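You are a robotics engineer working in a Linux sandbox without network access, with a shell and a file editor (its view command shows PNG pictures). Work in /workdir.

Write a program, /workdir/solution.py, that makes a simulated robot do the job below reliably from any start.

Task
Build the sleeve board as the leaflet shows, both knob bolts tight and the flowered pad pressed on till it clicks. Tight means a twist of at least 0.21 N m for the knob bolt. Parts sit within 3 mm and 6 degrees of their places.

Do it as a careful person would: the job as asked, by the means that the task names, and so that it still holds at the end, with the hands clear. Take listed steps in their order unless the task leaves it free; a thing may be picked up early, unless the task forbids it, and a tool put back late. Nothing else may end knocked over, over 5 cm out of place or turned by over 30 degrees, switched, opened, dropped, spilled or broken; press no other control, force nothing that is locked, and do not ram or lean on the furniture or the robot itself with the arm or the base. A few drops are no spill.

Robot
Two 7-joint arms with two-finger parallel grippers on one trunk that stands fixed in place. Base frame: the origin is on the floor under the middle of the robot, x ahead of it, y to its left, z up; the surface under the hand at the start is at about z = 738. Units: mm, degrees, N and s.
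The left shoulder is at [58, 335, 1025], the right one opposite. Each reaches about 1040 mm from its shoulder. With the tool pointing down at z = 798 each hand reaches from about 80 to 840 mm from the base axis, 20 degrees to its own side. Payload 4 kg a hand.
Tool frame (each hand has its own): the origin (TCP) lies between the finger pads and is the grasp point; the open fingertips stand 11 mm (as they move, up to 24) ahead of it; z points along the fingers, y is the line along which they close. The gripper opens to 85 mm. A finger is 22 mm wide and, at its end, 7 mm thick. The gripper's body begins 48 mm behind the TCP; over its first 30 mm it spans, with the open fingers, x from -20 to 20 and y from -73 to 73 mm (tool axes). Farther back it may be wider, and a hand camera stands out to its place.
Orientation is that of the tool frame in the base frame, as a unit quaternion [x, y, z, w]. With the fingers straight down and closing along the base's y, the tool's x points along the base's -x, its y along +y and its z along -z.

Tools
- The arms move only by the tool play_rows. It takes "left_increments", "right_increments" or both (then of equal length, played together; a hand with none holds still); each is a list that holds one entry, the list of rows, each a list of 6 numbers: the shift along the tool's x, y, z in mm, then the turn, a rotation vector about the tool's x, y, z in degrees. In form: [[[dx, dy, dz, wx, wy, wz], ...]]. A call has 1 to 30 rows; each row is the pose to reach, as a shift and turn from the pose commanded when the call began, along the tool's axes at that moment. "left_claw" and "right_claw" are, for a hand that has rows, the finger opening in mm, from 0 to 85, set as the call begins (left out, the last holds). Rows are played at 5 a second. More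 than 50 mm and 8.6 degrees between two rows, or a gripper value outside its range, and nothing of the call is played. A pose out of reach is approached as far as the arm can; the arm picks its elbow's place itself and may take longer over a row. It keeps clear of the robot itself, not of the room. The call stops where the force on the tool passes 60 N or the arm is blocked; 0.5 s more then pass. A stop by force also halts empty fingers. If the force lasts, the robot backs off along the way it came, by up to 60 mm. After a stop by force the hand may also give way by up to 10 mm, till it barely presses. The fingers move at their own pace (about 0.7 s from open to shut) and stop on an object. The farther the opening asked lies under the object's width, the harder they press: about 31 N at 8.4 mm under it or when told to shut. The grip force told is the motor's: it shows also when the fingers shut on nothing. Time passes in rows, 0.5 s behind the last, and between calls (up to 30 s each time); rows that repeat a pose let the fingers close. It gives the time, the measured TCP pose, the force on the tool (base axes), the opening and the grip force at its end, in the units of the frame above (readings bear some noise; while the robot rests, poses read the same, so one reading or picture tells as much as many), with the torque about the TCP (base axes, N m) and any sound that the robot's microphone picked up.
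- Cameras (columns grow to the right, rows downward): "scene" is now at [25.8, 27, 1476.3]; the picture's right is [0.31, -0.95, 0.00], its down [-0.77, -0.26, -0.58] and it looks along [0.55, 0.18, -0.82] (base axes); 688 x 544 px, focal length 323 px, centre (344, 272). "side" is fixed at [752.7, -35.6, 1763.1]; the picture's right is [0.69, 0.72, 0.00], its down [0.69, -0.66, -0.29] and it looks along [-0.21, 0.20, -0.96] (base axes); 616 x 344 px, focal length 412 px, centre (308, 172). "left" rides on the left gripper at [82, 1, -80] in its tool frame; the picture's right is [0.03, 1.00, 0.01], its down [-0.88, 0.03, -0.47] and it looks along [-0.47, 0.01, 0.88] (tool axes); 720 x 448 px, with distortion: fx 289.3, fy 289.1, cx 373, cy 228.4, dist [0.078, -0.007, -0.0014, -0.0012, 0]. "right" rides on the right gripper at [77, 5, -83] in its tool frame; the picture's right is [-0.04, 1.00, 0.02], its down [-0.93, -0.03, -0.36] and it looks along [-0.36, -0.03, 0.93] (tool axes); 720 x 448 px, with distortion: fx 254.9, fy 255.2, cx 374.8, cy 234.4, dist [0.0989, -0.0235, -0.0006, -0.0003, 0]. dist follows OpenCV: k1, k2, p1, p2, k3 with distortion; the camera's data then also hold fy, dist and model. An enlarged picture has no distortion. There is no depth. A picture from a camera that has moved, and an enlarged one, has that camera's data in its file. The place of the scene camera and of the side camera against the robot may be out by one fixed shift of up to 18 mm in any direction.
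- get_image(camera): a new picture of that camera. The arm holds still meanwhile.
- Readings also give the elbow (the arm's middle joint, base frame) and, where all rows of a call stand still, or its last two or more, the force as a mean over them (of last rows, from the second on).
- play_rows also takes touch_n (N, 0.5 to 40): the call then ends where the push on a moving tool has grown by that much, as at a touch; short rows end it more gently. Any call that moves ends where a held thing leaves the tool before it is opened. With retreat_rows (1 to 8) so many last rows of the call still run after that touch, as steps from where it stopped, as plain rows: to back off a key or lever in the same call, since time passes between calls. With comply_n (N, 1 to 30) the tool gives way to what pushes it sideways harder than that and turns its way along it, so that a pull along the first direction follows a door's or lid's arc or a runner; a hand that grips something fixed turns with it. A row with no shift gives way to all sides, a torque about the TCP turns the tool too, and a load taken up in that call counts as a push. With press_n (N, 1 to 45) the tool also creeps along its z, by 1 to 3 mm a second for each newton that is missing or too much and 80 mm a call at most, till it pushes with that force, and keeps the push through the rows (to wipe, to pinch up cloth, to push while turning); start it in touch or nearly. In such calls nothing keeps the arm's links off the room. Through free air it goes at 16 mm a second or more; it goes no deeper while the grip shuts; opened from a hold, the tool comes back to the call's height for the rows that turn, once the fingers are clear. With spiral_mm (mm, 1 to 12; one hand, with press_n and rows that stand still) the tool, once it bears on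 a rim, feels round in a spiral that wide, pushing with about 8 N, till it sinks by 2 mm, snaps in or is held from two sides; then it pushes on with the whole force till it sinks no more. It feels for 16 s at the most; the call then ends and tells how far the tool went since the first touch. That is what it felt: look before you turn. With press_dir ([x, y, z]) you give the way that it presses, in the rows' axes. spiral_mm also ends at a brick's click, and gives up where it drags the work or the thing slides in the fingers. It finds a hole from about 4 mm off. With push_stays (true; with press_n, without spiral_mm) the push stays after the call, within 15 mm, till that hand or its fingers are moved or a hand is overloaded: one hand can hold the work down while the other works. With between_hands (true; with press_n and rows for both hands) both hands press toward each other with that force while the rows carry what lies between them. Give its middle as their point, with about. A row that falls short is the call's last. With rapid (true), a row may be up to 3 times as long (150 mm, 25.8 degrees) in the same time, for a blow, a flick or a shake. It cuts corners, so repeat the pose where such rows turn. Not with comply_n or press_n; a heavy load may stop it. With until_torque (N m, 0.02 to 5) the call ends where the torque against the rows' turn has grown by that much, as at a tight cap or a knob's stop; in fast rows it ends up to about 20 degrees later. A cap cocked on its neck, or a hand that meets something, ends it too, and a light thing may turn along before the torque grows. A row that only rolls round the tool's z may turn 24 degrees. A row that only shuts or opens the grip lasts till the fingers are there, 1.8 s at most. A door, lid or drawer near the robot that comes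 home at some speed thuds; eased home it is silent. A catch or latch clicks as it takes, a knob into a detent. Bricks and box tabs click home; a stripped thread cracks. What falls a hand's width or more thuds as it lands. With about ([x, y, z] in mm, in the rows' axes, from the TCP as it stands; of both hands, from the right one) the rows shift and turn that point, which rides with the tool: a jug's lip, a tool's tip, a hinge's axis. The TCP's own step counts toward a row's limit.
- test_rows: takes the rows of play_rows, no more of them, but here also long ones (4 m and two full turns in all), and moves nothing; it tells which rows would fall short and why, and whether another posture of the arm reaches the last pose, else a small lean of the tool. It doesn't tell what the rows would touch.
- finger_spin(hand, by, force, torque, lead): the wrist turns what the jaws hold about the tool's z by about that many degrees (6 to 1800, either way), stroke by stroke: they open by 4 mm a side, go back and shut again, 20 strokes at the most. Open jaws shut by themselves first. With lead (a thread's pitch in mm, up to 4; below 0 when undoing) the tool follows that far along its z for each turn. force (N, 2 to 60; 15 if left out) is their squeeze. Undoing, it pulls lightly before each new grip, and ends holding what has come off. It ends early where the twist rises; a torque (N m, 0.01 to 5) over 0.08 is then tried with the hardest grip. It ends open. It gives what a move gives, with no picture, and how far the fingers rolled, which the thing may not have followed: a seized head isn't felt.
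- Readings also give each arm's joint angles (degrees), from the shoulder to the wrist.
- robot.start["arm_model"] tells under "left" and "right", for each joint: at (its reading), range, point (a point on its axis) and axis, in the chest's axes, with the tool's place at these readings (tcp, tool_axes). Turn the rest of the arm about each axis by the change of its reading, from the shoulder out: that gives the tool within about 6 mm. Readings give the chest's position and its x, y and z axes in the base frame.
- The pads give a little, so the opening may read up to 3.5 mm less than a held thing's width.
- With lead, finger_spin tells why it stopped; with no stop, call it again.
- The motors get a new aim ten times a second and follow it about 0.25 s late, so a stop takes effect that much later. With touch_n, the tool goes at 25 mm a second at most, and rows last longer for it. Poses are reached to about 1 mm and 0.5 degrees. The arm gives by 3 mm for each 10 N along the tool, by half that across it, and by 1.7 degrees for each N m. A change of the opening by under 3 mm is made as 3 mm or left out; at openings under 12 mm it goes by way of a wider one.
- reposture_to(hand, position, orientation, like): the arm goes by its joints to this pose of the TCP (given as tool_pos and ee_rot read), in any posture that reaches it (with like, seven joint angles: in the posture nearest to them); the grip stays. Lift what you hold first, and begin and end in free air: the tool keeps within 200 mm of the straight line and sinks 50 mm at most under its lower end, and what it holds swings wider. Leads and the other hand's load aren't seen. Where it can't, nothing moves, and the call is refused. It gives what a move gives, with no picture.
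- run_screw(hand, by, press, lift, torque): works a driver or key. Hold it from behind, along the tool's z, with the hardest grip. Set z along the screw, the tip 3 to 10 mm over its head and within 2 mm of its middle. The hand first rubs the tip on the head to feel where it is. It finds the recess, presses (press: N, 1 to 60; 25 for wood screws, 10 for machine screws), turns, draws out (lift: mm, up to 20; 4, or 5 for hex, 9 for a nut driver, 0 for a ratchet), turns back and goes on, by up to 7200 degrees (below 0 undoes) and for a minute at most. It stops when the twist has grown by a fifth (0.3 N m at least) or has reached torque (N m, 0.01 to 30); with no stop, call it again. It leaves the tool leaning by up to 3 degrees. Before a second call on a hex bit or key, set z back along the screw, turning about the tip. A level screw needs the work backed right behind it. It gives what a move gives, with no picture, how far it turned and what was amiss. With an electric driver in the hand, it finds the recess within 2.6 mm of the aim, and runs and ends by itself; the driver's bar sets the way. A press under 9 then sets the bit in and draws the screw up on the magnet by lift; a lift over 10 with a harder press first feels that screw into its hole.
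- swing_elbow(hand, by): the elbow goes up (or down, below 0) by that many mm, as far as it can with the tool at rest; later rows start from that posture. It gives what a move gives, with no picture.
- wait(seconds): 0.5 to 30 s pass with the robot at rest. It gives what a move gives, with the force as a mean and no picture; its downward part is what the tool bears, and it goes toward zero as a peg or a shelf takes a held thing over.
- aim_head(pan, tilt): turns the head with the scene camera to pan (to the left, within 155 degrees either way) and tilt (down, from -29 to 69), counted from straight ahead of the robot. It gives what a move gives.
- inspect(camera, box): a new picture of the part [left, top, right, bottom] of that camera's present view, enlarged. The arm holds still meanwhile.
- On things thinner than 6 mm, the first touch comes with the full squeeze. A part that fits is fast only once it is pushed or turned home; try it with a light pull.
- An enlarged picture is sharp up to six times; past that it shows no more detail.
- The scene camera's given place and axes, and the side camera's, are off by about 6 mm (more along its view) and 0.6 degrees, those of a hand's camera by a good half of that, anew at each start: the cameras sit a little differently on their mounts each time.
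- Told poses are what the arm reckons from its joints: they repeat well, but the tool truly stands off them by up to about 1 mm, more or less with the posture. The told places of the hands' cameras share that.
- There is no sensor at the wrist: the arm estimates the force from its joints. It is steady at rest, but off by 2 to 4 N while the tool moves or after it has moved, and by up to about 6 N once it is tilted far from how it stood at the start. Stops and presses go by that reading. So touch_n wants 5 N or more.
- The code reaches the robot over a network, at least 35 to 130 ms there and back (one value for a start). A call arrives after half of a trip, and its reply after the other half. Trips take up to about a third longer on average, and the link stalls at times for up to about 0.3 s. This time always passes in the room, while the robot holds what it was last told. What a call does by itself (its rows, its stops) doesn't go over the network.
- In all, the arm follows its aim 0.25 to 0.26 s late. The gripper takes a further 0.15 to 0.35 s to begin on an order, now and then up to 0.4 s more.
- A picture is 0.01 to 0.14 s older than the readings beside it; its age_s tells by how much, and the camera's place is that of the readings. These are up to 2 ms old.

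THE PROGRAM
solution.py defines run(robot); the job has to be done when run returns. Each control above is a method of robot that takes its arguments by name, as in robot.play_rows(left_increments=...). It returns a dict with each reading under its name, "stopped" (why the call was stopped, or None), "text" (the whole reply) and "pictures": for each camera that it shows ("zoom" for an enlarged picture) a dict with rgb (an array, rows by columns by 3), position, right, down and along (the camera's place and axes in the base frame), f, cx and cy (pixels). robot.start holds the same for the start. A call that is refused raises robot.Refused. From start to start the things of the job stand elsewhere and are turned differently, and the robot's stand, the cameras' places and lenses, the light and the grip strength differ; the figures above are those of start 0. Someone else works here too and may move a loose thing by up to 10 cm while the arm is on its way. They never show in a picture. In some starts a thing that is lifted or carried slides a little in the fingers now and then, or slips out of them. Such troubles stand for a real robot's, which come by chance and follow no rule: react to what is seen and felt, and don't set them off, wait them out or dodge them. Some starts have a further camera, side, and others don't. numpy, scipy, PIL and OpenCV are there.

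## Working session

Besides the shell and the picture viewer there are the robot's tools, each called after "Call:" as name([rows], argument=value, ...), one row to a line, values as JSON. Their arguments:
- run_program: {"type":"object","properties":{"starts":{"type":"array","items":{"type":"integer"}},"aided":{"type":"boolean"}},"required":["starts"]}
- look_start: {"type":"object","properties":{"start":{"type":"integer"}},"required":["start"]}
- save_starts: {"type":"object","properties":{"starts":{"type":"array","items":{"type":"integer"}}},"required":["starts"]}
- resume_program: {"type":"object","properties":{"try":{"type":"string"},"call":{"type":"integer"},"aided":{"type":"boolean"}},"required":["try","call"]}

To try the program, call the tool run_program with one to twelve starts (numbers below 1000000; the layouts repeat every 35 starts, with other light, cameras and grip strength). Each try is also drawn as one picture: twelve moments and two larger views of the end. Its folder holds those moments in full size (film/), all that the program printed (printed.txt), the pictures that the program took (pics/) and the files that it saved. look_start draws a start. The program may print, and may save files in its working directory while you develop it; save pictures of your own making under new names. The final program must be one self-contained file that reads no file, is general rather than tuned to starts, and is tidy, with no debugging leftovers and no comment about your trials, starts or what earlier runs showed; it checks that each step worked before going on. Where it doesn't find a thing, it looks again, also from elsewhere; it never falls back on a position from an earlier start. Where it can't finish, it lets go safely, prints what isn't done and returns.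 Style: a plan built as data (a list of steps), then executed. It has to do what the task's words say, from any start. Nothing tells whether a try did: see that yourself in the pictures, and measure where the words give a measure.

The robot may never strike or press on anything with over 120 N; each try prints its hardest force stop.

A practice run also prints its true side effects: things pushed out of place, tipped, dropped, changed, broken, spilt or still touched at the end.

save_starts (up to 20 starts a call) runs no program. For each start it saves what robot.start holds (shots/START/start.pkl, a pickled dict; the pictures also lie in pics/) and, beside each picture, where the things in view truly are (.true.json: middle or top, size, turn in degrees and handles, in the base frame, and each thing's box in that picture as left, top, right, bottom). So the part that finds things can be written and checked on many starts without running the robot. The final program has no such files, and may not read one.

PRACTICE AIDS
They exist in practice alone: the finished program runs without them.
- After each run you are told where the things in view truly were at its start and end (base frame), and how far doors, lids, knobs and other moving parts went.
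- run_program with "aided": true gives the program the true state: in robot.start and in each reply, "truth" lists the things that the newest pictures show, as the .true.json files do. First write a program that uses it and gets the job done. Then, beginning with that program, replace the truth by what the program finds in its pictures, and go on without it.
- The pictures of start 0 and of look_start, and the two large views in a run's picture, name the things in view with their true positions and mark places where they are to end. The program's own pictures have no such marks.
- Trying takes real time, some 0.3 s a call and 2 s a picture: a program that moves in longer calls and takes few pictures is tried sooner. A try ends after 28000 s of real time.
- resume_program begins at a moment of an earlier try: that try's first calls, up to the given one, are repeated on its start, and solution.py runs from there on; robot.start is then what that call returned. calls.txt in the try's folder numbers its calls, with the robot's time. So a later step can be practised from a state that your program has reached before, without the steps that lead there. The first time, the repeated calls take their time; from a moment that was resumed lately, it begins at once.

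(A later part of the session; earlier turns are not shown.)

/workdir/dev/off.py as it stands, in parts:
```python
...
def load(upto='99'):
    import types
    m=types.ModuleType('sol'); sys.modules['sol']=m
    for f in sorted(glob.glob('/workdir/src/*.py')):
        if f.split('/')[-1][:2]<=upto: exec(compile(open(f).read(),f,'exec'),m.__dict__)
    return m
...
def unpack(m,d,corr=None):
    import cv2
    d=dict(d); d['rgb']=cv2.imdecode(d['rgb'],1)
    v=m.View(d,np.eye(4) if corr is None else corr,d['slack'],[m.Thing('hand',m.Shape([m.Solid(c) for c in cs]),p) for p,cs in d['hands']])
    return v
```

```bash
cd /workdir && cat src/72_calibrate.py src/80_handling.py
```

```text
# ---------------------------------------------------------------- looking about

def looking_at(arm, point, yaw, pitch, distance, aside=0):
    """The tool pose that has the point so far ahead of the hand's camera, and so far to its right."""
    R = downward(yaw) @ rot(Y * pitch)
    return pose(R, point - R @ apply(arm.camera.seat, (aside, 0, distance)))


def lookout(bench, arm, point, turn, pitch, distance, aside):
    """A free pose like the one asked for, from which the hand looks down on the point, or None."""
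    yaw = heading(point - arm.shoulder) + turn * arm.side
    for more_pitch, way in itertools.product((0, -20, 20), (1, -1)):
        tool = arm.within_reach(looking_at(arm, point, yaw, pitch + more_pitch, distance, way * aside), 705)
        x, y, z = apply(inverse(tool @ arm.camera.seat), point)
        in_view = abs(x) < 0.8 * z and -0.5 * z < y < 0.2 * z
        if in_view and np.isfinite(arm.strain(tool[None])[0]) and bench.hand_room(arm, tool, 85) > 45:
            return tool
    return None


def views_of(bench, points, margin):
    """Enlarged pictures of the points from every camera that has a free sight of some of them."""
    points = np.atleast_2d(points)
    cameras = (bench.rig.head, *(arm.camera for arm in bench.rig.arms))
    return [camera.look(points, margin) for camera in cameras if camera.sees(points)]


def overview(bench, with_hands=True):
    rig = bench.rig
    for arm in rig.arms:
        bench.rest(arm)
    views = [rig.head.mosaic(box((210, 960), (-560, 660), [bench.level]))]
    for arm in rig.arms if with_hands else ():
        arm.set_fingers(85)
        views.append(arm.camera.mosaic(box((260, 900), (-520 * arm.side, 420 * arm.side), [bench.level]), (2, 2)))
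    return views


def closer_look(bench, point):
    """Two views of the table round a point, by the nearer hand."""
    arm = min(bench.rig.arms, key=lambda arm: norm(point - arm.shoulder))
    bench.rest(bench.rig.other(arm))
    views = []
    for view_from in ((-35, 35, 290, 110), (35, 35, 290, -110)):
        tool = lookout(bench, arm, point, *view_from)
        if tool is not None:
            bench.travel(arm, tool, 85)
            views.append(arm.camera.mosaic(point + box((-150, 150), (-150, 150), [0]), (2, 2)))
    return views


def relocate_work(bench, view):
    """Finds the plank again with all that sits on it."""
    others, on_plank = bench.besides(*bench.built), [inverse(bench.plank.pose) @ part.pose for part in bench.built]

    def move_to(plank_pose):
        for part, relative in zip(bench.built, on_plank):
            part.pose = plank_pose @ relative

    best = 0, bench.plank.pose
    for guess in itertools.chain([best[1]], itertools.chain.from_iterable(flat_guesses(bench, "plank", view, others))):
        move_to(guess)
        search(bench.plank, [view], 8, 3, bench.things)
        move_to(bench.plank.pose)
        fit([Body(bench.built, (5, 5, 0), (0, 0, 2))], [view], others, (3, 2, 1, 0.5), slack=0)
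        best = max(best, (match(bench.plank, [view], bench.things), bench.plank.pose), key=lambda entry: entry[0])
        if best[0] > 0.78:
            break
    move_to(best[1])
    if best[0] < 0.5:
        raise Trouble("the plank is not to be seen")


def survey(bench):
    """Finds all loose things anew, looking from nearer by for those that do not show at once."""
    views = overview(bench)
    bench.things = bench.built + bench.loose("leaflet")
    find_table(bench, views[0])
    relocate_work(bench, views[0])
    hints = take_stock(bench, views)
    regions, visited = list(box((450, 720), (-330, -30, 270, 500), [bench.level])), []
    while set(lacking(bench)) - {"stand"}:
        points = [point for point in hints[:3 * (len(visited) < 4)] + regions if bench.inland(point) > -60
                  and all(norm(point - seen) > 90 for seen in visited)]
        if not points:
            break
        visited.append(points[0])
        views = closer_look(bench, points[0])
        if views:
            take_stock(bench, views, 0.1)


# ---------------------------------------------------------------- measuring the cameras' true places

CALIBRATION_VIEWS = ((-5, 25, 380, 0), (-100, 10, 220, 40), (-60, -15, 260, -110), (-30, 20, 230, 130),
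                     (10, 25, 230, -130), (35, -10, 260, 110), (65, 25, 210, 0), (100, -5, 230, -40))


def calibrate_hand(bench, arm):
    """Looks at a part from several sides; that gives its place, its size and the camera's seat.

    Returns the part as first believed and as measured.
    """
    def lookouts(thing, spot):
        return sum(lookout(bench, arm, thing.point(spot), *view_from) is not None for view_from in CALIBRATION_VIEWS)

    spots = {"plank": (60, 0, PLANK_H), "stand": (0, 0, 30), "board": (60, 0, BOARD_H)}
    rough = max(bench.loose(*spots), key=lambda thing: lookouts(thing, spots[thing.kind]) + (thing.kind == "plank")
                - norm(thing.point(spots[thing.kind]) - arm.shoulder) / 200)
    thing, spot, others = rough.at(rough.pose), np.array(spots[rough.kind]), bench.besides(rough)
    arm.camera.correction = np.eye(4)
    sightings = {}
    for view_from in CALIBRATION_VIEWS:
        tool = lookout(bench, arm, thing.point(spot), *view_from)
        if tool is not None:
            bench.travel(arm, tool, 85)
            view = arm.camera.look(thing.point(spot), 100 if sightings else 190)
            copy = register(thing, view, 24 if sightings else 64, others * bool(sightings))
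            if match(copy, [view]) > 0.6:
                thing = thing if sightings else copy
                sightings[view] = apply(inverse(view.pose), copy.point(spot)) / copy.scale
    while True:
        if len(sightings) < 4:
            raise Trouble(f"the {arm.name} camera does not find the {thing.kind}")
        views = list(sightings)
        rows = np.vstack([np.c_[view.told[:3, :3], view.told[:3, :3] @ sightings[view], -np.eye(3)] for view in views])
        eyes = np.ravel([-view.told[:3, 3] for view in views])
        answer = np.linalg.lstsq(np.vstack([rows, np.eye(3, 7) * 0.15]), np.r_[eyes, 0, 0, 0], rcond=None)[0]
        misses = norm((rows @ answer - eyes).reshape(-1, 3))
        if misses.max() < 5:
            break
        del sightings[views[misses.argmax()]]
    thing.scale = answer[3]
    thing.pose = flat(*answer[4:], heading(thing.pose[:3, 0])) @ pose(p=-spot * thing.scale)
    for view in views:
        view.pose = view.told @ pose(p=answer[:3])
    fit([Body([thing], (5, 5, 5), (0, 0, 1))], views, (), (3.5, 2.5, 1.5, 1, 0.6, 0.4, 0.3), 0.02, (5, 0.4))
    if match(thing, views) < 0.6:
        raise Trouble(f"the pictures of the {thing.kind} disagree")
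    seats = [inverse(view.told) @ view.pose for view in views]
    arm.camera.correction = pose(rot(np.mean([rotvec(T) for T in seats], axis=0)), np.mean(seats, axis=0)[:3, 3])
    bench.rest(arm)
    return rough, thing


def calibrate_head(bench, view, measured):
    """Finds the scene camera's true place from the parts that the hands' cameras have measured."""
    rough, exact = next(iter(measured.items()))
    before, growth = inverse(flat(*rough.pose[:3, 3], heading(rough.pose[:3, 0]))), exact.scale / rough.scale

    def corrected(T):
        return exact.pose @ pose((before @ T)[:3, :3], (before @ T)[:3, 3] * growth)

    view.pose, bodies = corrected(view.pose), []
    for thing in bench.loose(*LARGE):
        T = measured[thing].pose if thing in measured else corrected(thing.pose)
        thing.pose, thing.scale = flat(*T[:2, 3], bench.level, heading(T[:3, 0])), bench.scale
        bodies.append(Body([thing], (0.05, 0.05, 0.05), (0, 0, 0.02)) if thing in measured
                      else Body([thing], (5, 5, 0.05), (0, 0, 1)))
    fit(bodies, [view], (), (5, 4, 3, 2, 1, 0.6, 0.4), mount=(10, 0.7))
    if np.mean([match(thing, [view]) for thing in bench.loose(*LARGE)]) < 0.6:
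        raise Trouble("the scene camera's picture disagrees with those of the hands")
    bench.rig.head.correction = inverse(view.told) @ view.pose


def get_bearings(bench):
    """Finds the table and the large parts, and measures them and the cameras against each other."""
    rig = bench.rig
    bench.things, bench.plank, rig.head.correction = [], None, np.eye(4)
    rig.aim_head(4, 55)
    view = overview(bench, with_hands=False)[0]
    find_table(bench, view)
    for kind in LARGE:
        find_flat(bench, kind, [view], unsized=not bench.things)
        bench.scale = bench.things[0].scale if bench.things else bench.scale
    if not bench.loose("plank"):
        raise Trouble("the plank is not to be seen")
    find_leaflet(bench, view)
    measured = dict(calibrate_hand(bench, arm) for arm in rig.arms)
    weights = [3 if thing.kind == "plank" else 1 for thing in measured]
    bench.level, bench.scale = np.average([(thing.pose[2, 3], thing.scale) for thing in measured.values()], 0, weights)
    calibrate_head(bench, view, measured)
    bench.things = bench.loose(*LARGE)
    bench.plank = bench.loose("plank")[0]


# ---------------------------------------------------------------- taking, setting down, pushing

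TOUCH = 6.0   # N


def views_of(bench, points, margin):
    """Enlarged pictures of the points from every camera that has a free sight of some of them."""
    points = np.atleast_2d(points)
    cameras = (bench.rig.head, *(arm.camera for arm in bench.rig.arms))
    return [camera.look(points, margin) for camera in cameras if camera.sees(points)]


def some_points(thing):
    return thing.point(thing.shape.cloud[::len(thing.shape.cloud) // 40 + 1])


def freedom(thing):
    """How a loose thing may differ from its guessed pose."""
    if thing.lies:
        return Body([thing], (3, 3, 3), (4, 4, 20 * (thing.kind != "dowel")), thing.pose[:3, :3])
    return Body([thing], (4, 4, 0.3), (0.1, 0.1, 3 * (not thing.shape.is_round)))


def turn_knob_to_match(bolt, views, others):
    poses = [bolt.pose @ pose(rot(Z * angle)) for angle in spread(30, 12)]
    bolt.pose = max(poses, key=lambda T: match(bolt.at(T), views, [other for other in others if other is not bolt]))


def examine(bench, thing):
    """Measures a loose thing anew; it must be near where it was last seen."""
    views = views_of(bench, some_points(thing), 12)
    search(thing, views, 6, 0 if thing.shape.is_round and not thing.lies else 6, bench.things)
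    if thing.kind == "bolt":
        turn_knob_to_match(thing, views, bench.things)
    fit([freedom(thing)], views, bench.things, (2.5, 1.5, 1, 0.6, 0.4))
    if match(thing, views, bench.things) < 0.6:
        raise Trouble(f"the {thing.kind} is not where it was seen")


def lower(arm, goal):
    """Goes to the goal slowly; True if something was touched before it."""
    return bool(arm.line_to(goal, 4.5, touch_n=TOUCH))


def pick(bench, thing, goals, makeshift=False):
    """Takes the thing up with a grasp that suits one of the goals."""
    hover = None
    for _ in range(4):
        transfer = best_transfer(bench, thing, goals, makeshift)
        if not transfer:
            raise Trouble(f"no hand can take the {thing.kind} as it lies")
        arm, grasp = transfer.arm, transfer.grasp
        rise = max(bench.level + 95 - grasp.tool[2, 3], 40)
        if hover is not None and apart(arm.tool, shifted(grasp.tool, Z * rise)) < 70:
            break
        hover = arm.within_reach(shifted(grasp.tool, Z * rise), arm.REACH)
        bench.rest(bench.rig.other(arm))
        bench.travel(arm, hover, max(transfer.opening, 60))
        examine(bench, thing)
    else:
        raise Trouble(f"the {thing.kind} does not keep still")
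    arm.line_to(shifted(grasp.tool, Z * 25), opening=transfer.opening, touch_n=2 * TOUCH)
    if lower(arm, shifted(grasp.tool, Z * 2)):
        raise Trouble(f"the fingers met something on their way to the {thing.kind}")
    arm.centre_on(grasp.tool, 0.5)
    arm.set_fingers(0)
    if not -4.5 < arm.opening - grasp.width < 3:
        raise Trouble(f"the fingers missed the {thing.kind}")
    arm.held, arm.grip = thing, inverse(arm.tool) @ grasp.tool @ grasp.grip
    arm.grip[1] = grasp.grip[1]
    arm.grip[:3, :3] = Rotation.from_matrix(arm.grip[:3, :3]).as_matrix()
    arm.play([arm.within_reach(shifted(arm.tool, Z * z), arm.REACH) for z in (2, 5, 10, 18, 28, 40)])
    return transfer


def measure_grip(bench, arm, seat, reach):
    """Sees how the held thing sits in the fingers, and where the work stands below it."""
    held, axes = arm.held, arm.tool[:3, :3]
    points = some_points(held)
    views = views_of(bench, np.vstack([points[norm((points - seat)[:, :2]) < 170], seat]), 30)
    pads = apply(arm.tool, Z * (fingertip(arm.opening) - 6))
    if reach:
        search(held, views, reach, 2 * reach, bench.things, axes.T[[2, 0, 1]], pads)
    bodies = [Body([held], (2, 0.5, 2), (1, 3, 1), axes, pads), Body(bench.built, (1, 1, 0.05), (0, 0, 0.3))]
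    fit(bodies, views, bench.things, (2, 1.2, 0.8, 0.5, 0.3))
    arm.grip = inverse(arm.tool) @ held.pose
    if match(held, views, bench.things) < 0.5:
        raise Trouble(f"the {held.kind} does not sit in the fingers as it should")


def line_up(bench, arm, goal, gap):
    """Holds the thing `gap` above its goal on the work, checked by the cameras."""
    on_plank = inverse(bench.plank.pose) @ goal

    def tool_at(height):
        target = shifted(bench.plank.pose @ on_plank, Z * height)
        if arm.held.shape.is_round:
            target = spun(target, arm.held.pose)[0]
        return target @ inverse(arm.grip)

    bench.travel(arm, shifted(goal, Z * (gap + 25)) @ inverse(arm.grip))
    measure_grip(bench, arm, goal[:3, 3] + Z * gap, 6)
    lower(arm, tool_at(gap + 5))
    measure_grip(bench, arm, goal[:3, 3] + Z * gap, 0)
    arm.line_to(tool_at(gap))
    arm.centre_on(tool_at(gap), point=arm.grip[:3, 3])
    return tool_at(0)


def push(arm, depth, force):
    """Pushes straight down till the tool has sunk by `depth` or bears `force`, then eases off.

    The arm bends sideways under the load; each step is aimed so as to make up for that.
    Returns how far the tool got.
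    """
    start, rest = arm.tool[:3, 3], arm.force
    for _ in range(70):
        sunk, load = start[2] - arm.tool[2, 3], arm.force - rest
        if sunk > depth or load[2] > force:
            break
        drift = (start - arm.tool[:3, 3]) * (1, 1, 0)
        ahead = -arm.give() @ Z * 4.5 if load[2] > 2.5 else -1.5 * Z
        held_back = norm(load[:2]) > 4 and drift @ load < 0
        if arm.play([shifted(arm.tool, ahead + (0 if held_back else 0.7) * drift)] * 2):
            break
    sunk = start[2] - arm.tool[2, 3]
    arm.shift(arm.give() @ Z * max(arm.force[2] - rest[2] - 2, 0))
    return sunk


def let_go(arm, rise=40):
    arm.held = None
    arm.set_fingers(arm.opening + 14)
    arm.play([arm.within_reach(T, arm.REACH) for T in between(arm.tool, shifted(arm.tool, Z * rise), 10, 8)])


def fingertips_on(bench, point, but, opening=0, sink=0.01, pitches=(0, 15, -15, 30, -30)):
    """The hand and the tool pose that best bring the fingertips to a point."""
    choices = []
    for arm in bench.rig.arms:
        angles = list(itertools.product(heading(arm.tool[:3, 0]) + np.arange(0, 360, 15), pitches))
        tools = np.array([pinch(point, yaw, pitch, 0, sink, opening) for yaw, pitch in angles])
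        for (_, pitch), tool, strain in zip(angles, tools, arm.strain(pose(p=Z * 10) @ tools)):
            choices.append((strain + abs(pitch) / 20 + apart(tool, arm.tool) / 2000, arm, tool))
    for cost, arm, tool in sorted(choices, key=lambda choice: choice[0]):
        if np.isfinite(cost) and bench.hand_room(arm, tool, opening, but) > 2:
            return arm, tool
    raise Trouble("no hand reaches the work")


def press(bench, thing, local, depth, force):
    """Presses on a point of a thing with the shut fingers; returns the height at which they ended."""
    arm, tool = fingertips_on(bench, thing.point(local), [thing])
    bench.rest(bench.rig.other(arm))
    bench.travel(arm, shifted(tool, Z * 25))
    arm.set_fingers(0)
    if lower(arm, shifted(tool, Z * 3)):
        arm.shift(Z * 5)
    arm.centre_on(shifted(tool, Z * (arm.tool[2, 3] - tool[2, 3])), 0.7)
    above = arm.tool[2, 3] - tool[2, 3]
    sunk = push(arm, above + depth, force) - above
    arm.shift(Z * 25)
    return thing.point(local)[2] - sunk


def lay_aside(bench, thing, goals):
    """Moves the thing to a better place on the table."""
    transfer = pick(bench, thing, goals, makeshift=True)
    arm, tool = transfer.arm, transfer.goal @ inverse(transfer.arm.grip)
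    bench.travel(arm, shifted(tool, Z * 35))
    lower(arm, tool)
    let_go(arm)


def steadying(bench, arm, board):
    """The cost and the pose for a hand to hold the board's free end, clear of the hand on the knobs."""
    angles = list(itertools.product((225, 250, 305), (0, 180), spread(45, 15)))
    tools = np.array([board.pose @ pinch(np.array([x, 0, 8]) * board.scale, yaw, pitch, 0, 10, 48)
                      for x, yaw, pitch in angles])
    best = np.inf, None
    for tool, strain in zip(tools, arm.strain(pose(p=Z * 20) @ tools)):
        points = apply(tool, arm.outside(70)[0])
        leeway = min(norm((points - board.point((x, 0, 0)))[:, :2]).min() for x in BOLT_HOLES)
        cost = strain + max(0, 175 - leeway) / 40 + angle_between(tool[:3, 2], -Z) / 200
        if leeway > 130 and cost < best[0] and bench.hand_room(arm, tool, 70, [board]) > 8:
            best = cost, tool
    return best
```

```bash
cd /workdir && cat dev/truth.py dev/trace.py dev/e6.py dev/e7.py dev/e9.py dev/ed.py dev/lg.py dev/sv.py dev/off.py
```

```text
KINDS={'base plank':'plank','riser block':'riser','tapered board':'board','dowel':'dowel','washer':'washer','flowered pad':'pad','knob bolt':'bolt','hardware stand':'stand','leaflet':'leaflet'}
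def from_truth(bench,truth,rng=np.random.RandomState(0)):
    th=list({(t['name'],tuple(t['centre'])):t for t in truth}.values())
    p=[t for t in th if t['name']=='base plank'][0]; s=p['size'][0]/380; bench.scale=s; bench.level=(p['foot_top_z'][0]+p['foot_top_z'][1]+p['centre'][2]-27*s)/3
    bench.things=[]
    for t in th:
        k=KINDS.get(t['name'])
        if k is None: continue
        R=rot(Z*t['yaw'])
        if k=='leaflet':
            w,d,h=t['size']
            if (R@Y)[0]<0: R=rot(Z*180)@R
            pts=np.vstack([box((-w/2,w/2),(-d/2,d/2),(-h/2,)),box((-w/2,w/2),(-d/2+.45*h,d/2),(h/2,))])
            bench.things.append(Thing(k,Shape([Solid(pts,False)]),pose(R,t['centre']))); continue
        if t['tilt']>5: R=rot(Z*(rng.rand()*360 if k=='bolt' else 180))@rot(Y*t['tilt'])
        c=np.array(t['centre']); sh=SHAPES[k]; T=pose(R,c-R@sh.centre*s)
        if abs(t['foot_top_z'][0]-bench.level)<2 and t['tilt']<5: T[2,3]=bench.level
        bench.things.append(Thing(k,sh,T,s))
    bench.built=[t for t in bench.things if t.kind=='plank']

# ---- dev tracing
import pickle,time,sys,traceback
np.set_printoptions(precision=2,suppress=True,linewidth=250)
class DEV: n=0; rig=None; truth={}; log=None; bench=None; pics=0; keep=True
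_LOG=open('log.txt','w')
def P(*a): print('[%d]'%DEV.n,*a,flush=True,file=_LOG)
def show(t): return '%s%s y%.1f t%.1f'%(t.kind,t.centre.round(1),heading(t.pose[:3,2 if t.lies else 0]),t.tilt)
def pack(v): return dict(rgb=cv2.imencode('.png',v.rgb)[1],f=v.f,cx=v.middle[0]+.5,cy=v.middle[1]+.5,position=v.told[:3,3],right=v.told[:3,0],down=v.told[:3,1],along=v.told[:3,2],pose=v.pose,slack=v.slack,hands=[(h.pose,[s.corners for s in h.shape.solids]) for h in v.hands])
def state(b): return dict(things=[(t.kind,t.pose,t.scale,t.shape.solids[0].corners if t.kind=='leaflet' else None) for t in b.things],built=[b.things.index(t) for t in b.built],level=b.level,scale=b.scale,edges=b.edges,corr=[c.correction for c in (b.rig.head,b.rig.left.camera,b.rig.right.camera)],held=[(b.things.index(a.held),a.grip,a.tool,a.opening) if a.held else None for a in b.rig.arms])
def true_of(t):
    c=[x for x in DEV.truth if KINDS.get(x['name'])==t.kind]
    if not c: return ''
    x=min(c,key=lambda x:norm(x['centre']-t.centre)); return ' true%s y%d t%d'%([int(a) for a in x['centre']],x['yaw'],x['tilt'])
def wrapf(name,owner=None):
    def deco(w):
        if owner is None and name not in globals(): return
        f=getattr(owner,name) if owner else globals()[name]
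        g=lambda *a,**k:w(f,*a,**k)
        if owner: setattr(owner,name,g)
        else: globals()[name]=g
    return deco
@wrapf('call',Rig)
def _(f,self,control,**k):
    DEV.n+=1; DEV.rig=self; r=f(self,control,**k)
    if 'truth' in r: DEV.truth=r['truth']
    if control=='inspect': DEV.pics+=1
    if control not in('inspect','get_image'):
        ex=[l for l in r['text'].split('\n') if l and not l.startswith(('left_','right_','chest','head pan','clock','left joints','right joints','stops so far')) and 'mean' not in l]
        if ex: P('  !',control,ex)
        if DEV.log is not None:
            a,p0=DEV.log[0]; DEV.log.append('%.1f,%.1f,%.1f:%.0f,%.0f,%.0f'%(*(a.tool[:3,3]-p0),*a.force))
    return r
@wrapf('__init__',Bench)
def _(f,self,rig): f(self,rig); DEV.bench=self
@wrapf('__init__',Trouble)
def _(f,self,*a): f(self,*a); P('TROUBLE',*a,[x.name for x in traceback.extract_stack()[4:-2] if x.name[0] not in '_<'])
@wrapf('push')
def _(f,arm,*a,**k):
    DEV.log=[(arm,arm.tool[:3,3])]; F=arm.force
    try: return f(arm,*a,**k)
    finally: P('  push',np.array(a),F,' '.join(DEV.log[1:])); DEV.log=None
@wrapf('take_stock')
def _(f,b,views,*a):
    pickle.dump(([pack(v) for v in views],state(b)),open('stock%04d.pkl'%DEV.n,'wb')); k=len(b.things)
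    r=f(b,views,*a); P('stock',*map(show,b.things[k:]),'| lacking',lacking(b),'hints',np.array(r).round().tolist()); return r
@wrapf('__iter__',RodSearch)
def _(f,self):
    for t,s in f(self): P('   rod %.2f'%s,show(t)); yield t,s
@wrapf('views_of')
def _(f,b,*a):
    vs=f(b,*a)
    if DEV.keep: pickle.dump(([pack(v) for v in vs],state(b),DEV.truth),open('v%04d.pkl'%DEV.n,'wb'))
    return vs
@wrapf('match')
def _(f,thing,views,others=()):
    r=f(thing,views,others); who=sys._getframe(2).f_code.co_name
    if who in('examine','measure_grip','measure_seated') and thing.kind!='plank' or who=='calibrate_hand' and len(views)>1:
        P(' ',who,show(thing),true_of(thing),'m%.2f'%r,*['%.2f'%f(thing,[v],others) for v in views],*(['s%.4f z%.1f'%(thing.scale,thing.pose[2,3])] if who[0]=='c' else []))
        ims=[]
        for v in views:
            im=v.rgb.copy()
            for t in {thing,*(DEV.bench.built if DEV.bench else [])}:
                for a,b in v.project(v.contour(t,others)[0]): im[int(round(b)),int(round(a))]=(0,255,0) if t is thing else (0,200,255)
            ims.append(np.pad(im[:544,:,::-1],((0,max(0,544-im.shape[0])),(0,0),(0,0))))
        if ims: cv2.imwrite('f%04d_%s.jpg'%(DEV.n,thing.kind),np.hstack(ims),[cv2.IMWRITE_JPEG_QUALITY,92])
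    return r
@wrapf('measure_grip')
def _(f,bench,arm,*a):
    g=arm.grip.copy(); p=bench.plank.pose.copy()
    try: return f(bench,arm,*a)
    finally: P('   grip change',arm.grip[:3,3]-g[:3,3],rotvec(arm.grip@inverse(g)),'plank',bench.plank.pose[:3,3]-p[:3,3],'open',arm.opening)
@wrapf('measure_seated')
def _(f,*a):
    r=f(*a); P('   seated',r); return r
@wrapf('press')
def _(f,*a):
    r=f(*a); P('   pressed',r); return r
@wrapf('pick')
def _(f,bench,thing,*a,**k):
    t=f(bench,thing,*a,**k); P('picked',thing.kind,t.arm.name,'cost %.1f lean %.0f open %.1f of %.1f'%(t.cost,norm(yaw_and_lean(t.grasp.tool)[1]),t.arm.opening,t.grasp.width),'F',t.arm.read('gripper_force'),k or ''); return t
if 'PLAN' in globals():
    def traced(i,step,f):
        def g(b,*a):
            P('STEP',i,step.text,'cpu %.0f'%time.process_time()); pickle.dump(state(b),open('state%04d_%02d.pkl'%(DEV.n,i),'wb'))
            try: return f(b,*a)
            except Trouble: raise
            except Exception: P('CRASH',traceback.format_exc()); raise
        return g
    for i,step in enumerate(PLAN): step.action=traced(i,step,step.action)

def run(robot):
    rig=Rig(robot); b=Bench(rig); t0=time.time()
    from_truth(b,robot.start['truth'])
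    for arm in rig.arms: b.rest(arm); P(arm.joints,arm.watch_joints)
    rig.aim_head(4,55)
    vs=[rig.head.mosaic(box((210,960),(-560,660),(738,)))]+[a.camera.look() for a in rig.arms]
    def truth(): return rig.call('get_image',camera='scene')['truth']+[t for t in robot.start['truth'] if t['name'] in('hardware stand','leaflet')]
    tr=truth(); from_truth(b,tr)
    data=[pack(v) for v in vs]; pickle.dump((data,tr,None),open('survey.pkl','wb'))
    stand=b.loose('stand')[0]
    for t in(b.plank,stand):
        c,q=register(t,vs[0],32,[]); P('rough',show(c),c.scale,q); t.pose,t.scale=c.pose,c.scale
    rough=b.plank.at(b.plank.pose)
    calibrate_hand(b,rig.left,b.plank,(60,0,18)); b.rest(rig.left); calibrate_hand(b,rig.right,stand,(0,0,30)); b.rest(rig.right)
    b.level,b.scale=b.plank.pose[2,3],b.plank.scale
    P('level',b.level,stand.pose[2,3],'scale',b.scale,stand.scale)
    calibrate_head(b,vs[0],rough,[b.plank,stand]); P('head',match(b.plank,vs[:1]),match(stand,vs[:1]))
    cams=(rig.head,rig.left.camera,rig.right.camera)
    for c in cams: P(c.name,c.correction[:3,3],rotvec(c.correction))
    pickle.dump((data,tr,dict(corr=[c.correction for c in cams],level=b.level,scale=b.scale)),open('survey.pkl','wb'))
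    for t in b.things: t.scale=b.scale if t.kind!='leaflet' else 1
    P('time',time.time()-t0,time.process_time())
    for t in b.loose('bolt'):
        vs=views_of(b,t.centre,60)
        c=[t.at(turned(t.pose,Z*a,t.centre)) for a in range(0,360,15)]
        t.pose=max(c,key=lambda c:search(c,vs,4,8)).pose
    def save(): pickle.dump(([(t.kind,t.pose,t.scale,t in b.built) for t in b.things],b.level,b.scale,[c.correction for c in cams]),open('state%d.pkl'%DEV.n,'wb'))
    def seat(x,z): return pose(b.plank.pose[:3,:3],b.plank.point((x,0,z)))
    def tz(t):
        rig.call('get_image',camera='scene'); x=min([x for x in DEV.truth if KINDS.get(x['name'])==t.kind],key=lambda x:norm((x['centre']-t.centre)*(1,1,.5)))
        P('TRUE',t.kind,b.plank.local(np.array(x['centre'])),(np.array(x['foot_top_z'])-b.level)/b.scale,x['yaw'],x['tilt']); t.pose=shifted(t.pose,Z*(x['centre'][2]-t.centre[2]))
    def put(kind,x,z,gap,force):
        goals=lambda Pz:spun(seat(x,z),Pz) if SHAPES[kind].is_round else [seat(x,z)]
        t=min(b.loose(kind),key=lambda t:getattr(best_transfer(b,t,goals),'cost',99))
        save()
        for k in range(4):
            try:
                tr=best_transfer(b,t,goals)
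                if not tr or tr.cost>2.6:
                    t1=time.process_time(); g=stopover(b,t,goals); P('stopover',g and g(t.pose)[0][:3,3],time.process_time()-t1); lay_aside(b,t,g)
                tr=pick(b,t,goals); line_up(b,tr.arm,tr.goal,gap); break
            except Trouble as e:
                P('TROUBLE',e)
                if k==3 or 'sit in' in str(e): raise
                for a in rig.arms: a.held=None; a.set_fingers(60); b.rest(a)
                rig.call('get_image',camera='scene')
                x_=min([x for x in DEV.truth if KINDS.get(x['name'])==t.kind and min([norm(x['centre']-o.centre) for o in b.things if o is not t])>6],key=lambda x:norm(x['centre']-t.centre)); P(x_)
                vs=[rig.head.mosaic(box((210,960),(-560,660),(738,)))]; pickle.dump(([pack(v) for v in vs],truth(),dict(corr=[c.correction for c in cams],level=b.level,scale=b.scale)),open('survey%d.pkl'%DEV.n,'wb'))
                t.pose=pose(rot(Z*x_['yaw'])@rot(Y*x_['tilt'])); t.pose=shifted(t.pose,x_['centre']-t.centre)
                if t.lies:
                    vs=views_of(b,t.centre,60); t.pose=max([t.at(turned(t.pose,Z*a,t.centre)) for a in range(0,360,15)],key=lambda c:search(c,vs,2,8)).pose
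        arm=tr.arm; push(arm,gap-.5,force); let_go(arm); t.pose=pose(tr.goal[:3,:3],seat(x,z)[:3,3]); b.built.append(t); tz(t); return t
    b.edges=ConvexHull(np.vstack([t.point(t.shape.cloud)[:,:2]+d for t in b.things for d in((-25,0),(0,50),(0,-50))])).equations
    for x in DOWEL_HOLES:
        t=put('dowel',x,11,9,16); press(b,t,(0,0,40),30,42); tz(t)
    t=put('riser',0,20,27,16); press(b,t,(77.5,0,60),30,30); tz(t)
    for x in DOWEL_HOLES:
        t=put('dowel',x,71,9,16); press(b,t,(0,0,40),30,42); tz(t)
    top=b.plank.local(t.point((0,0,40)))[2]
    t=put('board',0,80,top-77,16); press(b,t,(90,0,16),30,50); tz(t)
    for x in BOLT_HOLES: t=put('washer',x,95.5,3,4)
    for x in BOLT_HOLES:
        t=put('bolt',x,18,81,8)
        arm,tool=fingertips_on(b,t.point((0,0,98)),[t],29,5,(0,)); b.rest(rig.other(arm)); b.travel(arm,shifted(tool,Z*30),40); lower(arm,tool); arm.centre_on(tool); save()
        for k in range(5):
            r=rig.call('finger_spin',hand=arm.name,by=1800,force=25,torque=0.3,lead=1.0); P(arm.tool[:3,3]-tool[:3,3],arm.read('torque'),arm.opening,r['clock']); tz(t)
            if r['stopped']: break
        arm.shift(Z*40)
    t=put('pad',0,98,7,12)
    for x in STUDS: press(b,t,(x,0,18),12,48); tz(t)
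    for arm in rig.arms: b.rest(arm)
    rig.head.look(t.centre,150); P('time',time.time()-t0,time.process_time(),DEV.pics)

def run(robot):
    import glob
    rig,b=restore(robot,sorted(glob.glob('/workdir/runs/017_start0/state5*'))[0])
    arm=min(rig.arms,key=lambda a:a.tool[2,3]); h=arm.name; o=rig.other(arm)
    c,T=steadying(b,o,[t for t in b.things if t.kind=='board'][0]); print(h,c,yaw_and_lean(T))
    b.travel(o,shifted(T,Z*40),70); lower(o,T); o.centre_on(T); o.set_fingers(0); print(o.opening,o.force)
    def show(r,tag):
        t=robot.get_image(camera=h)['truth']; b=max([x for x in t if 'bolt' in x['name']],key=lambda x:x['centre'][2]); p=[x for x in t if 'plank' in x['name']][0]
        print(tag,r.get('fingers rolled'),r.get('strokes'),(r['stopped'] or '')[:60],r.get('heard'),r[h+'_torque'][2],b['yaw'],b['centre'][2],p['yaw'],r['clock'])
    def rows(a,n=1,**k): return robot.play_rows(**{h+'_increments':[[[0,0,0,0,0,a]]*n]},**k)
    for tq in(.3,.4,.5,.6,.7,.85,1.0,1.3,1.7,2.5):
        show(robot.finger_spin(hand=h,by=60,force=25,torque=tq,lead=1),tq)

def run(robot):
    rig=Rig(robot); b=Bench(rig); t0=time.time()
    get_bearings(b); P('level',b.level,b.scale,time.process_time())
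    survey(b); P('lacking',lacking(b),time.process_time())
    for a in rig.arms: b.rest(a)
    rig.call('get_image',camera='scene'); tr=list(DEV.truth)+[t for t in robot.start['truth'] if 'stand' in t['name']]; out=[]
    for t in b.things:
        c=[x for x in tr if KINDS.get(x['name'])==t.kind]
        if not c or t.kind=='leaflet': continue
        x=min(c,key=lambda x:norm(x['centre']-t.centre)); d=norm((x['centre']-t.centre)[:2 if t.kind=='stand' else 3]); a=abs(t.tilt-x['tilt'])+(0 if t.shape.is_round else abs(wrap(heading(t.pose[:3,0])-x['yaw'])))
        if d>3.5 or a>4: out.append('%s d%.0f a%.0f'%(t.kind,d,a))
    import resource
    P('RESULT',lacking(b),out,'s%.4f'%(b.scale*380/[x for x in tr if 'plank' in x['name']][0]['size'][0]),'pics',DEV.pics,'cpu %.0f'%time.process_time(),'MB',resource.getrusage(0).ru_maxrss//1024)
def edit(f,*pairs):
    f='/workdir/'+f; s=open(f).read()
    for a,b in pairs:
        if isinstance(a,tuple): a=s[s.index(a[0]):s.index(a[1],s.index(a[0])) if a[1] else None]
        assert a in s,(f,a[:60]); s=s.replace(a,b)
    open(f,'w').write(s)
import sys,re
# usage: lg.py run from to [regex]; compacts push logs
f,a,b=sys.argv[1],int(sys.argv[2]),int(sys.argv[3]); rx=sys.argv[4] if len(sys.argv)>4 else ''
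for l in open(f'/workdir/runs/{f}/log.txt'):
    m=re.match(r'\[(\d+)\]',l)
    if m and not a<=int(m.group(1))<=b: continue
    if not re.search(rx,l) or "['stops so far: 1'] " in l: continue
    if 'push [' in l and 'full' not in sys.argv: l=re.sub(r'\S+,\S+,-?(\S+):\S+,\S+,(\S+)',r'\1:\2',l)
    print(re.sub(' +',' ',l.rstrip())[:420])
"""load survey data"""
import sys,glob,pickle; sys.path.insert(0,'/workdir/dev'); from off import *
m=use(globals()); exec(open('/workdir/dev/truth.py').read(),m.__dict__); from_truth=m.from_truth; KINDS=m.KINDS
def loadsv(path,cal=True,k=3):
    if '/' not in path: path=f'/workdir/runs/{path}/survey.pkl'
    d,tr,c=pickle.load(open(path,'rb'))
    vs=[unpack(m,x,c['corr'][i] if cal and c else None) for i,x in enumerate(d[:k])]
    tb=Bench(None); from_truth(tb,tr)
    return vs,tb,c
ALL=[f'020_start{n}' for n in (3,4,5,7,17,18,20,21,22,26,28,34)]
OLD=['017_start0','017_start12','017_start29','016_start9']
"""offline helpers: load modules, fake robot from a saved start"""
import glob,pickle,sys,time
import numpy as np
np.set_printoptions(precision=2,suppress=True,linewidth=200)
def load(upto='99'):
    import types
    m=types.ModuleType('sol'); sys.modules['sol']=m
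    for f in sorted(glob.glob('/workdir/src/*.py')):
        if f.split('/')[-1][:2]<=upto: exec(compile(open(f).read(),f,'exec'),m.__dict__)
    return m
class Fake:
    class Refused(Exception): pass
    def __init__(s,n): s.start=pickle.load(open(f'/workdir/shots/{n}/start.pkl','rb'))
    def get_image(s,camera): return {'pictures':{camera:s.start['pictures'][camera]}}
def use(g,upto='99'):
    m=load(upto); g.update({k:v for k,v in m.__dict__.items() if not k.startswith('__')}); return m
def pic(path):
    import json,cv2
    d=json.load(open(path+'.json')); d['rgb']=cv2.imread(path+'.png')[:,:,::-1].copy(); return d
def draw(v,things,k=1,col=(0,255,0)):
    import cv2
    im=cv2.resize(np.clip(v.rgb,0,255).astype(np.uint8),None,fx=k,fy=k,interpolation=cv2.INTER_CUBIC)
    for t in things:
        for a,b in (v.project(v.contour(t,things)[0])+.5)*k-.5: im[int(round(b)),int(round(a))]=col
    return im[:,:,::-1].copy()
def unpack(m,d,corr=None):
    import cv2
    d=dict(d); d['rgb']=cv2.imdecode(d['rgb'],1)
    v=m.View(d,np.eye(4) if corr is None else corr,d['slack'],[m.Thing('hand',m.Shape([m.Solid(c) for c in cs]),p) for p,cs in d['hands']])
    return v
```

```bash
cd /workdir && ls runs | tail -8; for n in 3 4 7 17 20 21; do echo "== $n"; cut -c1-230 runs/021_start$n/log.txt | grep -v "rod 0" | head -14; done; grep -c rod runs/021_start20/log.txt; tail -2 runs/021_start20/log.txt | cut -c1-250; du -sh runs; df -h /workdir | tail -1
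```

```text
020_start5
020_start7
021_start17
021_start20
021_start21
021_start3
021_start4
021_start7
== 3
[33]   calibrate_hand plank[643.4  18.6 758.8] y-86.2 t0.0  true[643, 18, 759] y-86 t0 m1.00 0.98 1.00 1.00 1.00 1.00 1.00 1.00 1.00 s0.9930 z749.9
[51]   calibrate_hand plank[643.   18.  758.8] y-86.3 t0.0  true[643, 18, 759] y-86 t0 m1.00 0.99 1.00 1.00 0.99 1.00 1.00 1.00 1.00 s0.9930 z749.8
[52] level 749.8217456672384 0.9929631925943415 18.579266496
== 4
[33]   calibrate_hand plank[542.7 140.6 749.9] y-100.8 t0.0  true[543, 140, 750] y-101 t0 m0.98 0.89 0.99 1.00 0.97 1.00 0.99 1.00 0.99 s0.9905 z740.9
[52]   calibrate_hand stand[ 535.1 -159.9  762.1] y-98.6 t0.0  true[535, -160, 765] y-99 t0 m0.85 0.86 0.88 0.86 0.77 0.83 0.86 0.87 s0.9904 z741.3
[53] level 741.0262556808797 0.9904775518372446 18.060701085
== 7
[33]   calibrate_hand plank[448.6 155.1 746.8] y89.4 t0.0  true[449, 155, 747] y89 t0 m0.98 0.92 1.00 0.98 1.00 0.99 0.98 1.00 0.99 s0.9337 z738.4
[51] TROUBLE the right arm finds no free way ['get_bearings', 'calibrate_hand', 'travel']
== 17
[33]   calibrate_hand plank[651.8 138.6 748.2] y-87.4 t0.0  true[652, 139, 748] y-87 t0 m0.97 0.91 1.00 0.95 0.99 0.99 1.00 1.00 0.97 s0.9870 z739.4
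[49] TROUBLE the right arm finds no free way ['get_bearings', 'calibrate_hand', 'travel']
== 20
[35]   calibrate_hand plank[750.4 179.5 741.4] y-95.7 t0.0  true[750, 180, 741] y-96 t0 m0.95 0.87 1.00 0.97 0.92 0.97 0.99 0.94 0.96 s0.9523 z732.9
[53]   calibrate_hand stand[ 698.5 -187.3  752.7] y-98.3 t0.0  true[698, -187, 756] y-98 t0 m0.87 0.89 0.88 0.89 0.84 0.84 0.85 0.88 0.88 s0.9498 z732.8
[54] level 732.8467322561812 0.9516404451882875 16.456731832
[73] stock board[875.7 153.2 744. ] y99.5 t0.1 riser[904.3 458.4 761.3] y-21.8 t0.1 stand[ 699.2 -187.9  752.7] y-98.4 t0.2 pad[633.8 263.4 741.5] y-88.3 t0.1 washer[ 704.2 -154.9  774.1] y0.0 t0.0 washer[ 695.3 -220.5  774.1] y0.
[73] lacking [] 35.704345555
[74] RESULT [] [] s1.0017 pics 40 cpu 36 MB 312
== 21
[33]   calibrate_hand plank[485.   -7.7 750.4] y-98.1 t0.0  true[485, -8, 750] y-98 t0 m0.99 1.00 1.00 0.91 0.99 1.00 1.00 1.00 1.00 s0.9861 z741.5
[52]   calibrate_hand plank[485.3  -8.1 750.4] y-98.2 t0.0  true[485, -8, 750] y-98 t0 m0.99 1.00 1.00 0.99 1.00 1.00 0.99 0.99 0.94 s0.9873 z741.6
[54] level 741.5607324307447 0.9872853267888161 20.724209775
8
[73] lacking [] 35.704345555
[74] RESULT [] [] s1.0017 pics 40 cpu 36 MB 312
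1.4G	runs
/dev/vda        252G  3.1G   79G   4% /
```

```bash
cd /workdir && cat > /tmp/a.py <<'E'
import sys; sys.path.insert(0,'/workdir/dev'); from off import *
m=use(globals())
import json
d,st=pickle.load(open(glob.glob('runs/021_start20/stock*.pkl')[0],'rb'))
v=unpack(m,d[0],st['corr'][0]); cv2.imwrite('/tmp/o.png',cv2.resize(v.rgb[:,:,::-1],None,fx=.5,fy=.5,interpolation=cv2.INTER_AREA))
out=[]
for n in range(35):
    for f in glob.glob(f'shots/{n}/**/*scene*.true.json',recursive=True):
        t=json.load(open(f)); t=t if isinstance(t,list) else t.get('things',t)
        l=[x for x in t if 'leaflet' in x['name']]
        out.append((n,[int(a) for a in l[0]['centre'][:2]],l[0]['yaw'],l[0]['tilt']) if l else (n,None))
print(out); print(l)
E
python3 /tmp/a.py
```

```text
[(0, [876, 276], -79.0, 0), (1, None), (2, None), (3, None), (4, None), (5, None), (6, None), (7, [725, 15], -92.0, 0), (8, [864, -177], -115.0, 0), (9, [864, 116], -105.0, 0), (10, [897, 17], -105.0, 0), (11, None), (12, [892, 0], -95.0, 0), (13, [864, 71], -97.0, 0), (14, [842, 6], -87.0, 0), (15, [877, -80], -95.0, 0), (16, [724, 311], -84.0, 0), (17, None), (18, None), (19, None), (20, None), (21, [864, 26], -100.0, 0), (22, [793, 117], -76.0, 0), (23, [820, 249], -94.0, 0), (24, None), (25, [853, 237], -77.0, 0), (26, [873, -5], -106.0, 0), (27, None), (28, None), (29, None), (30, None), (31, [775, 208], -90.0, 0), (32, [792, 101], -99.0, 0), (33, [879, 18], -96.0, 0), (34, None)]
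[]
```

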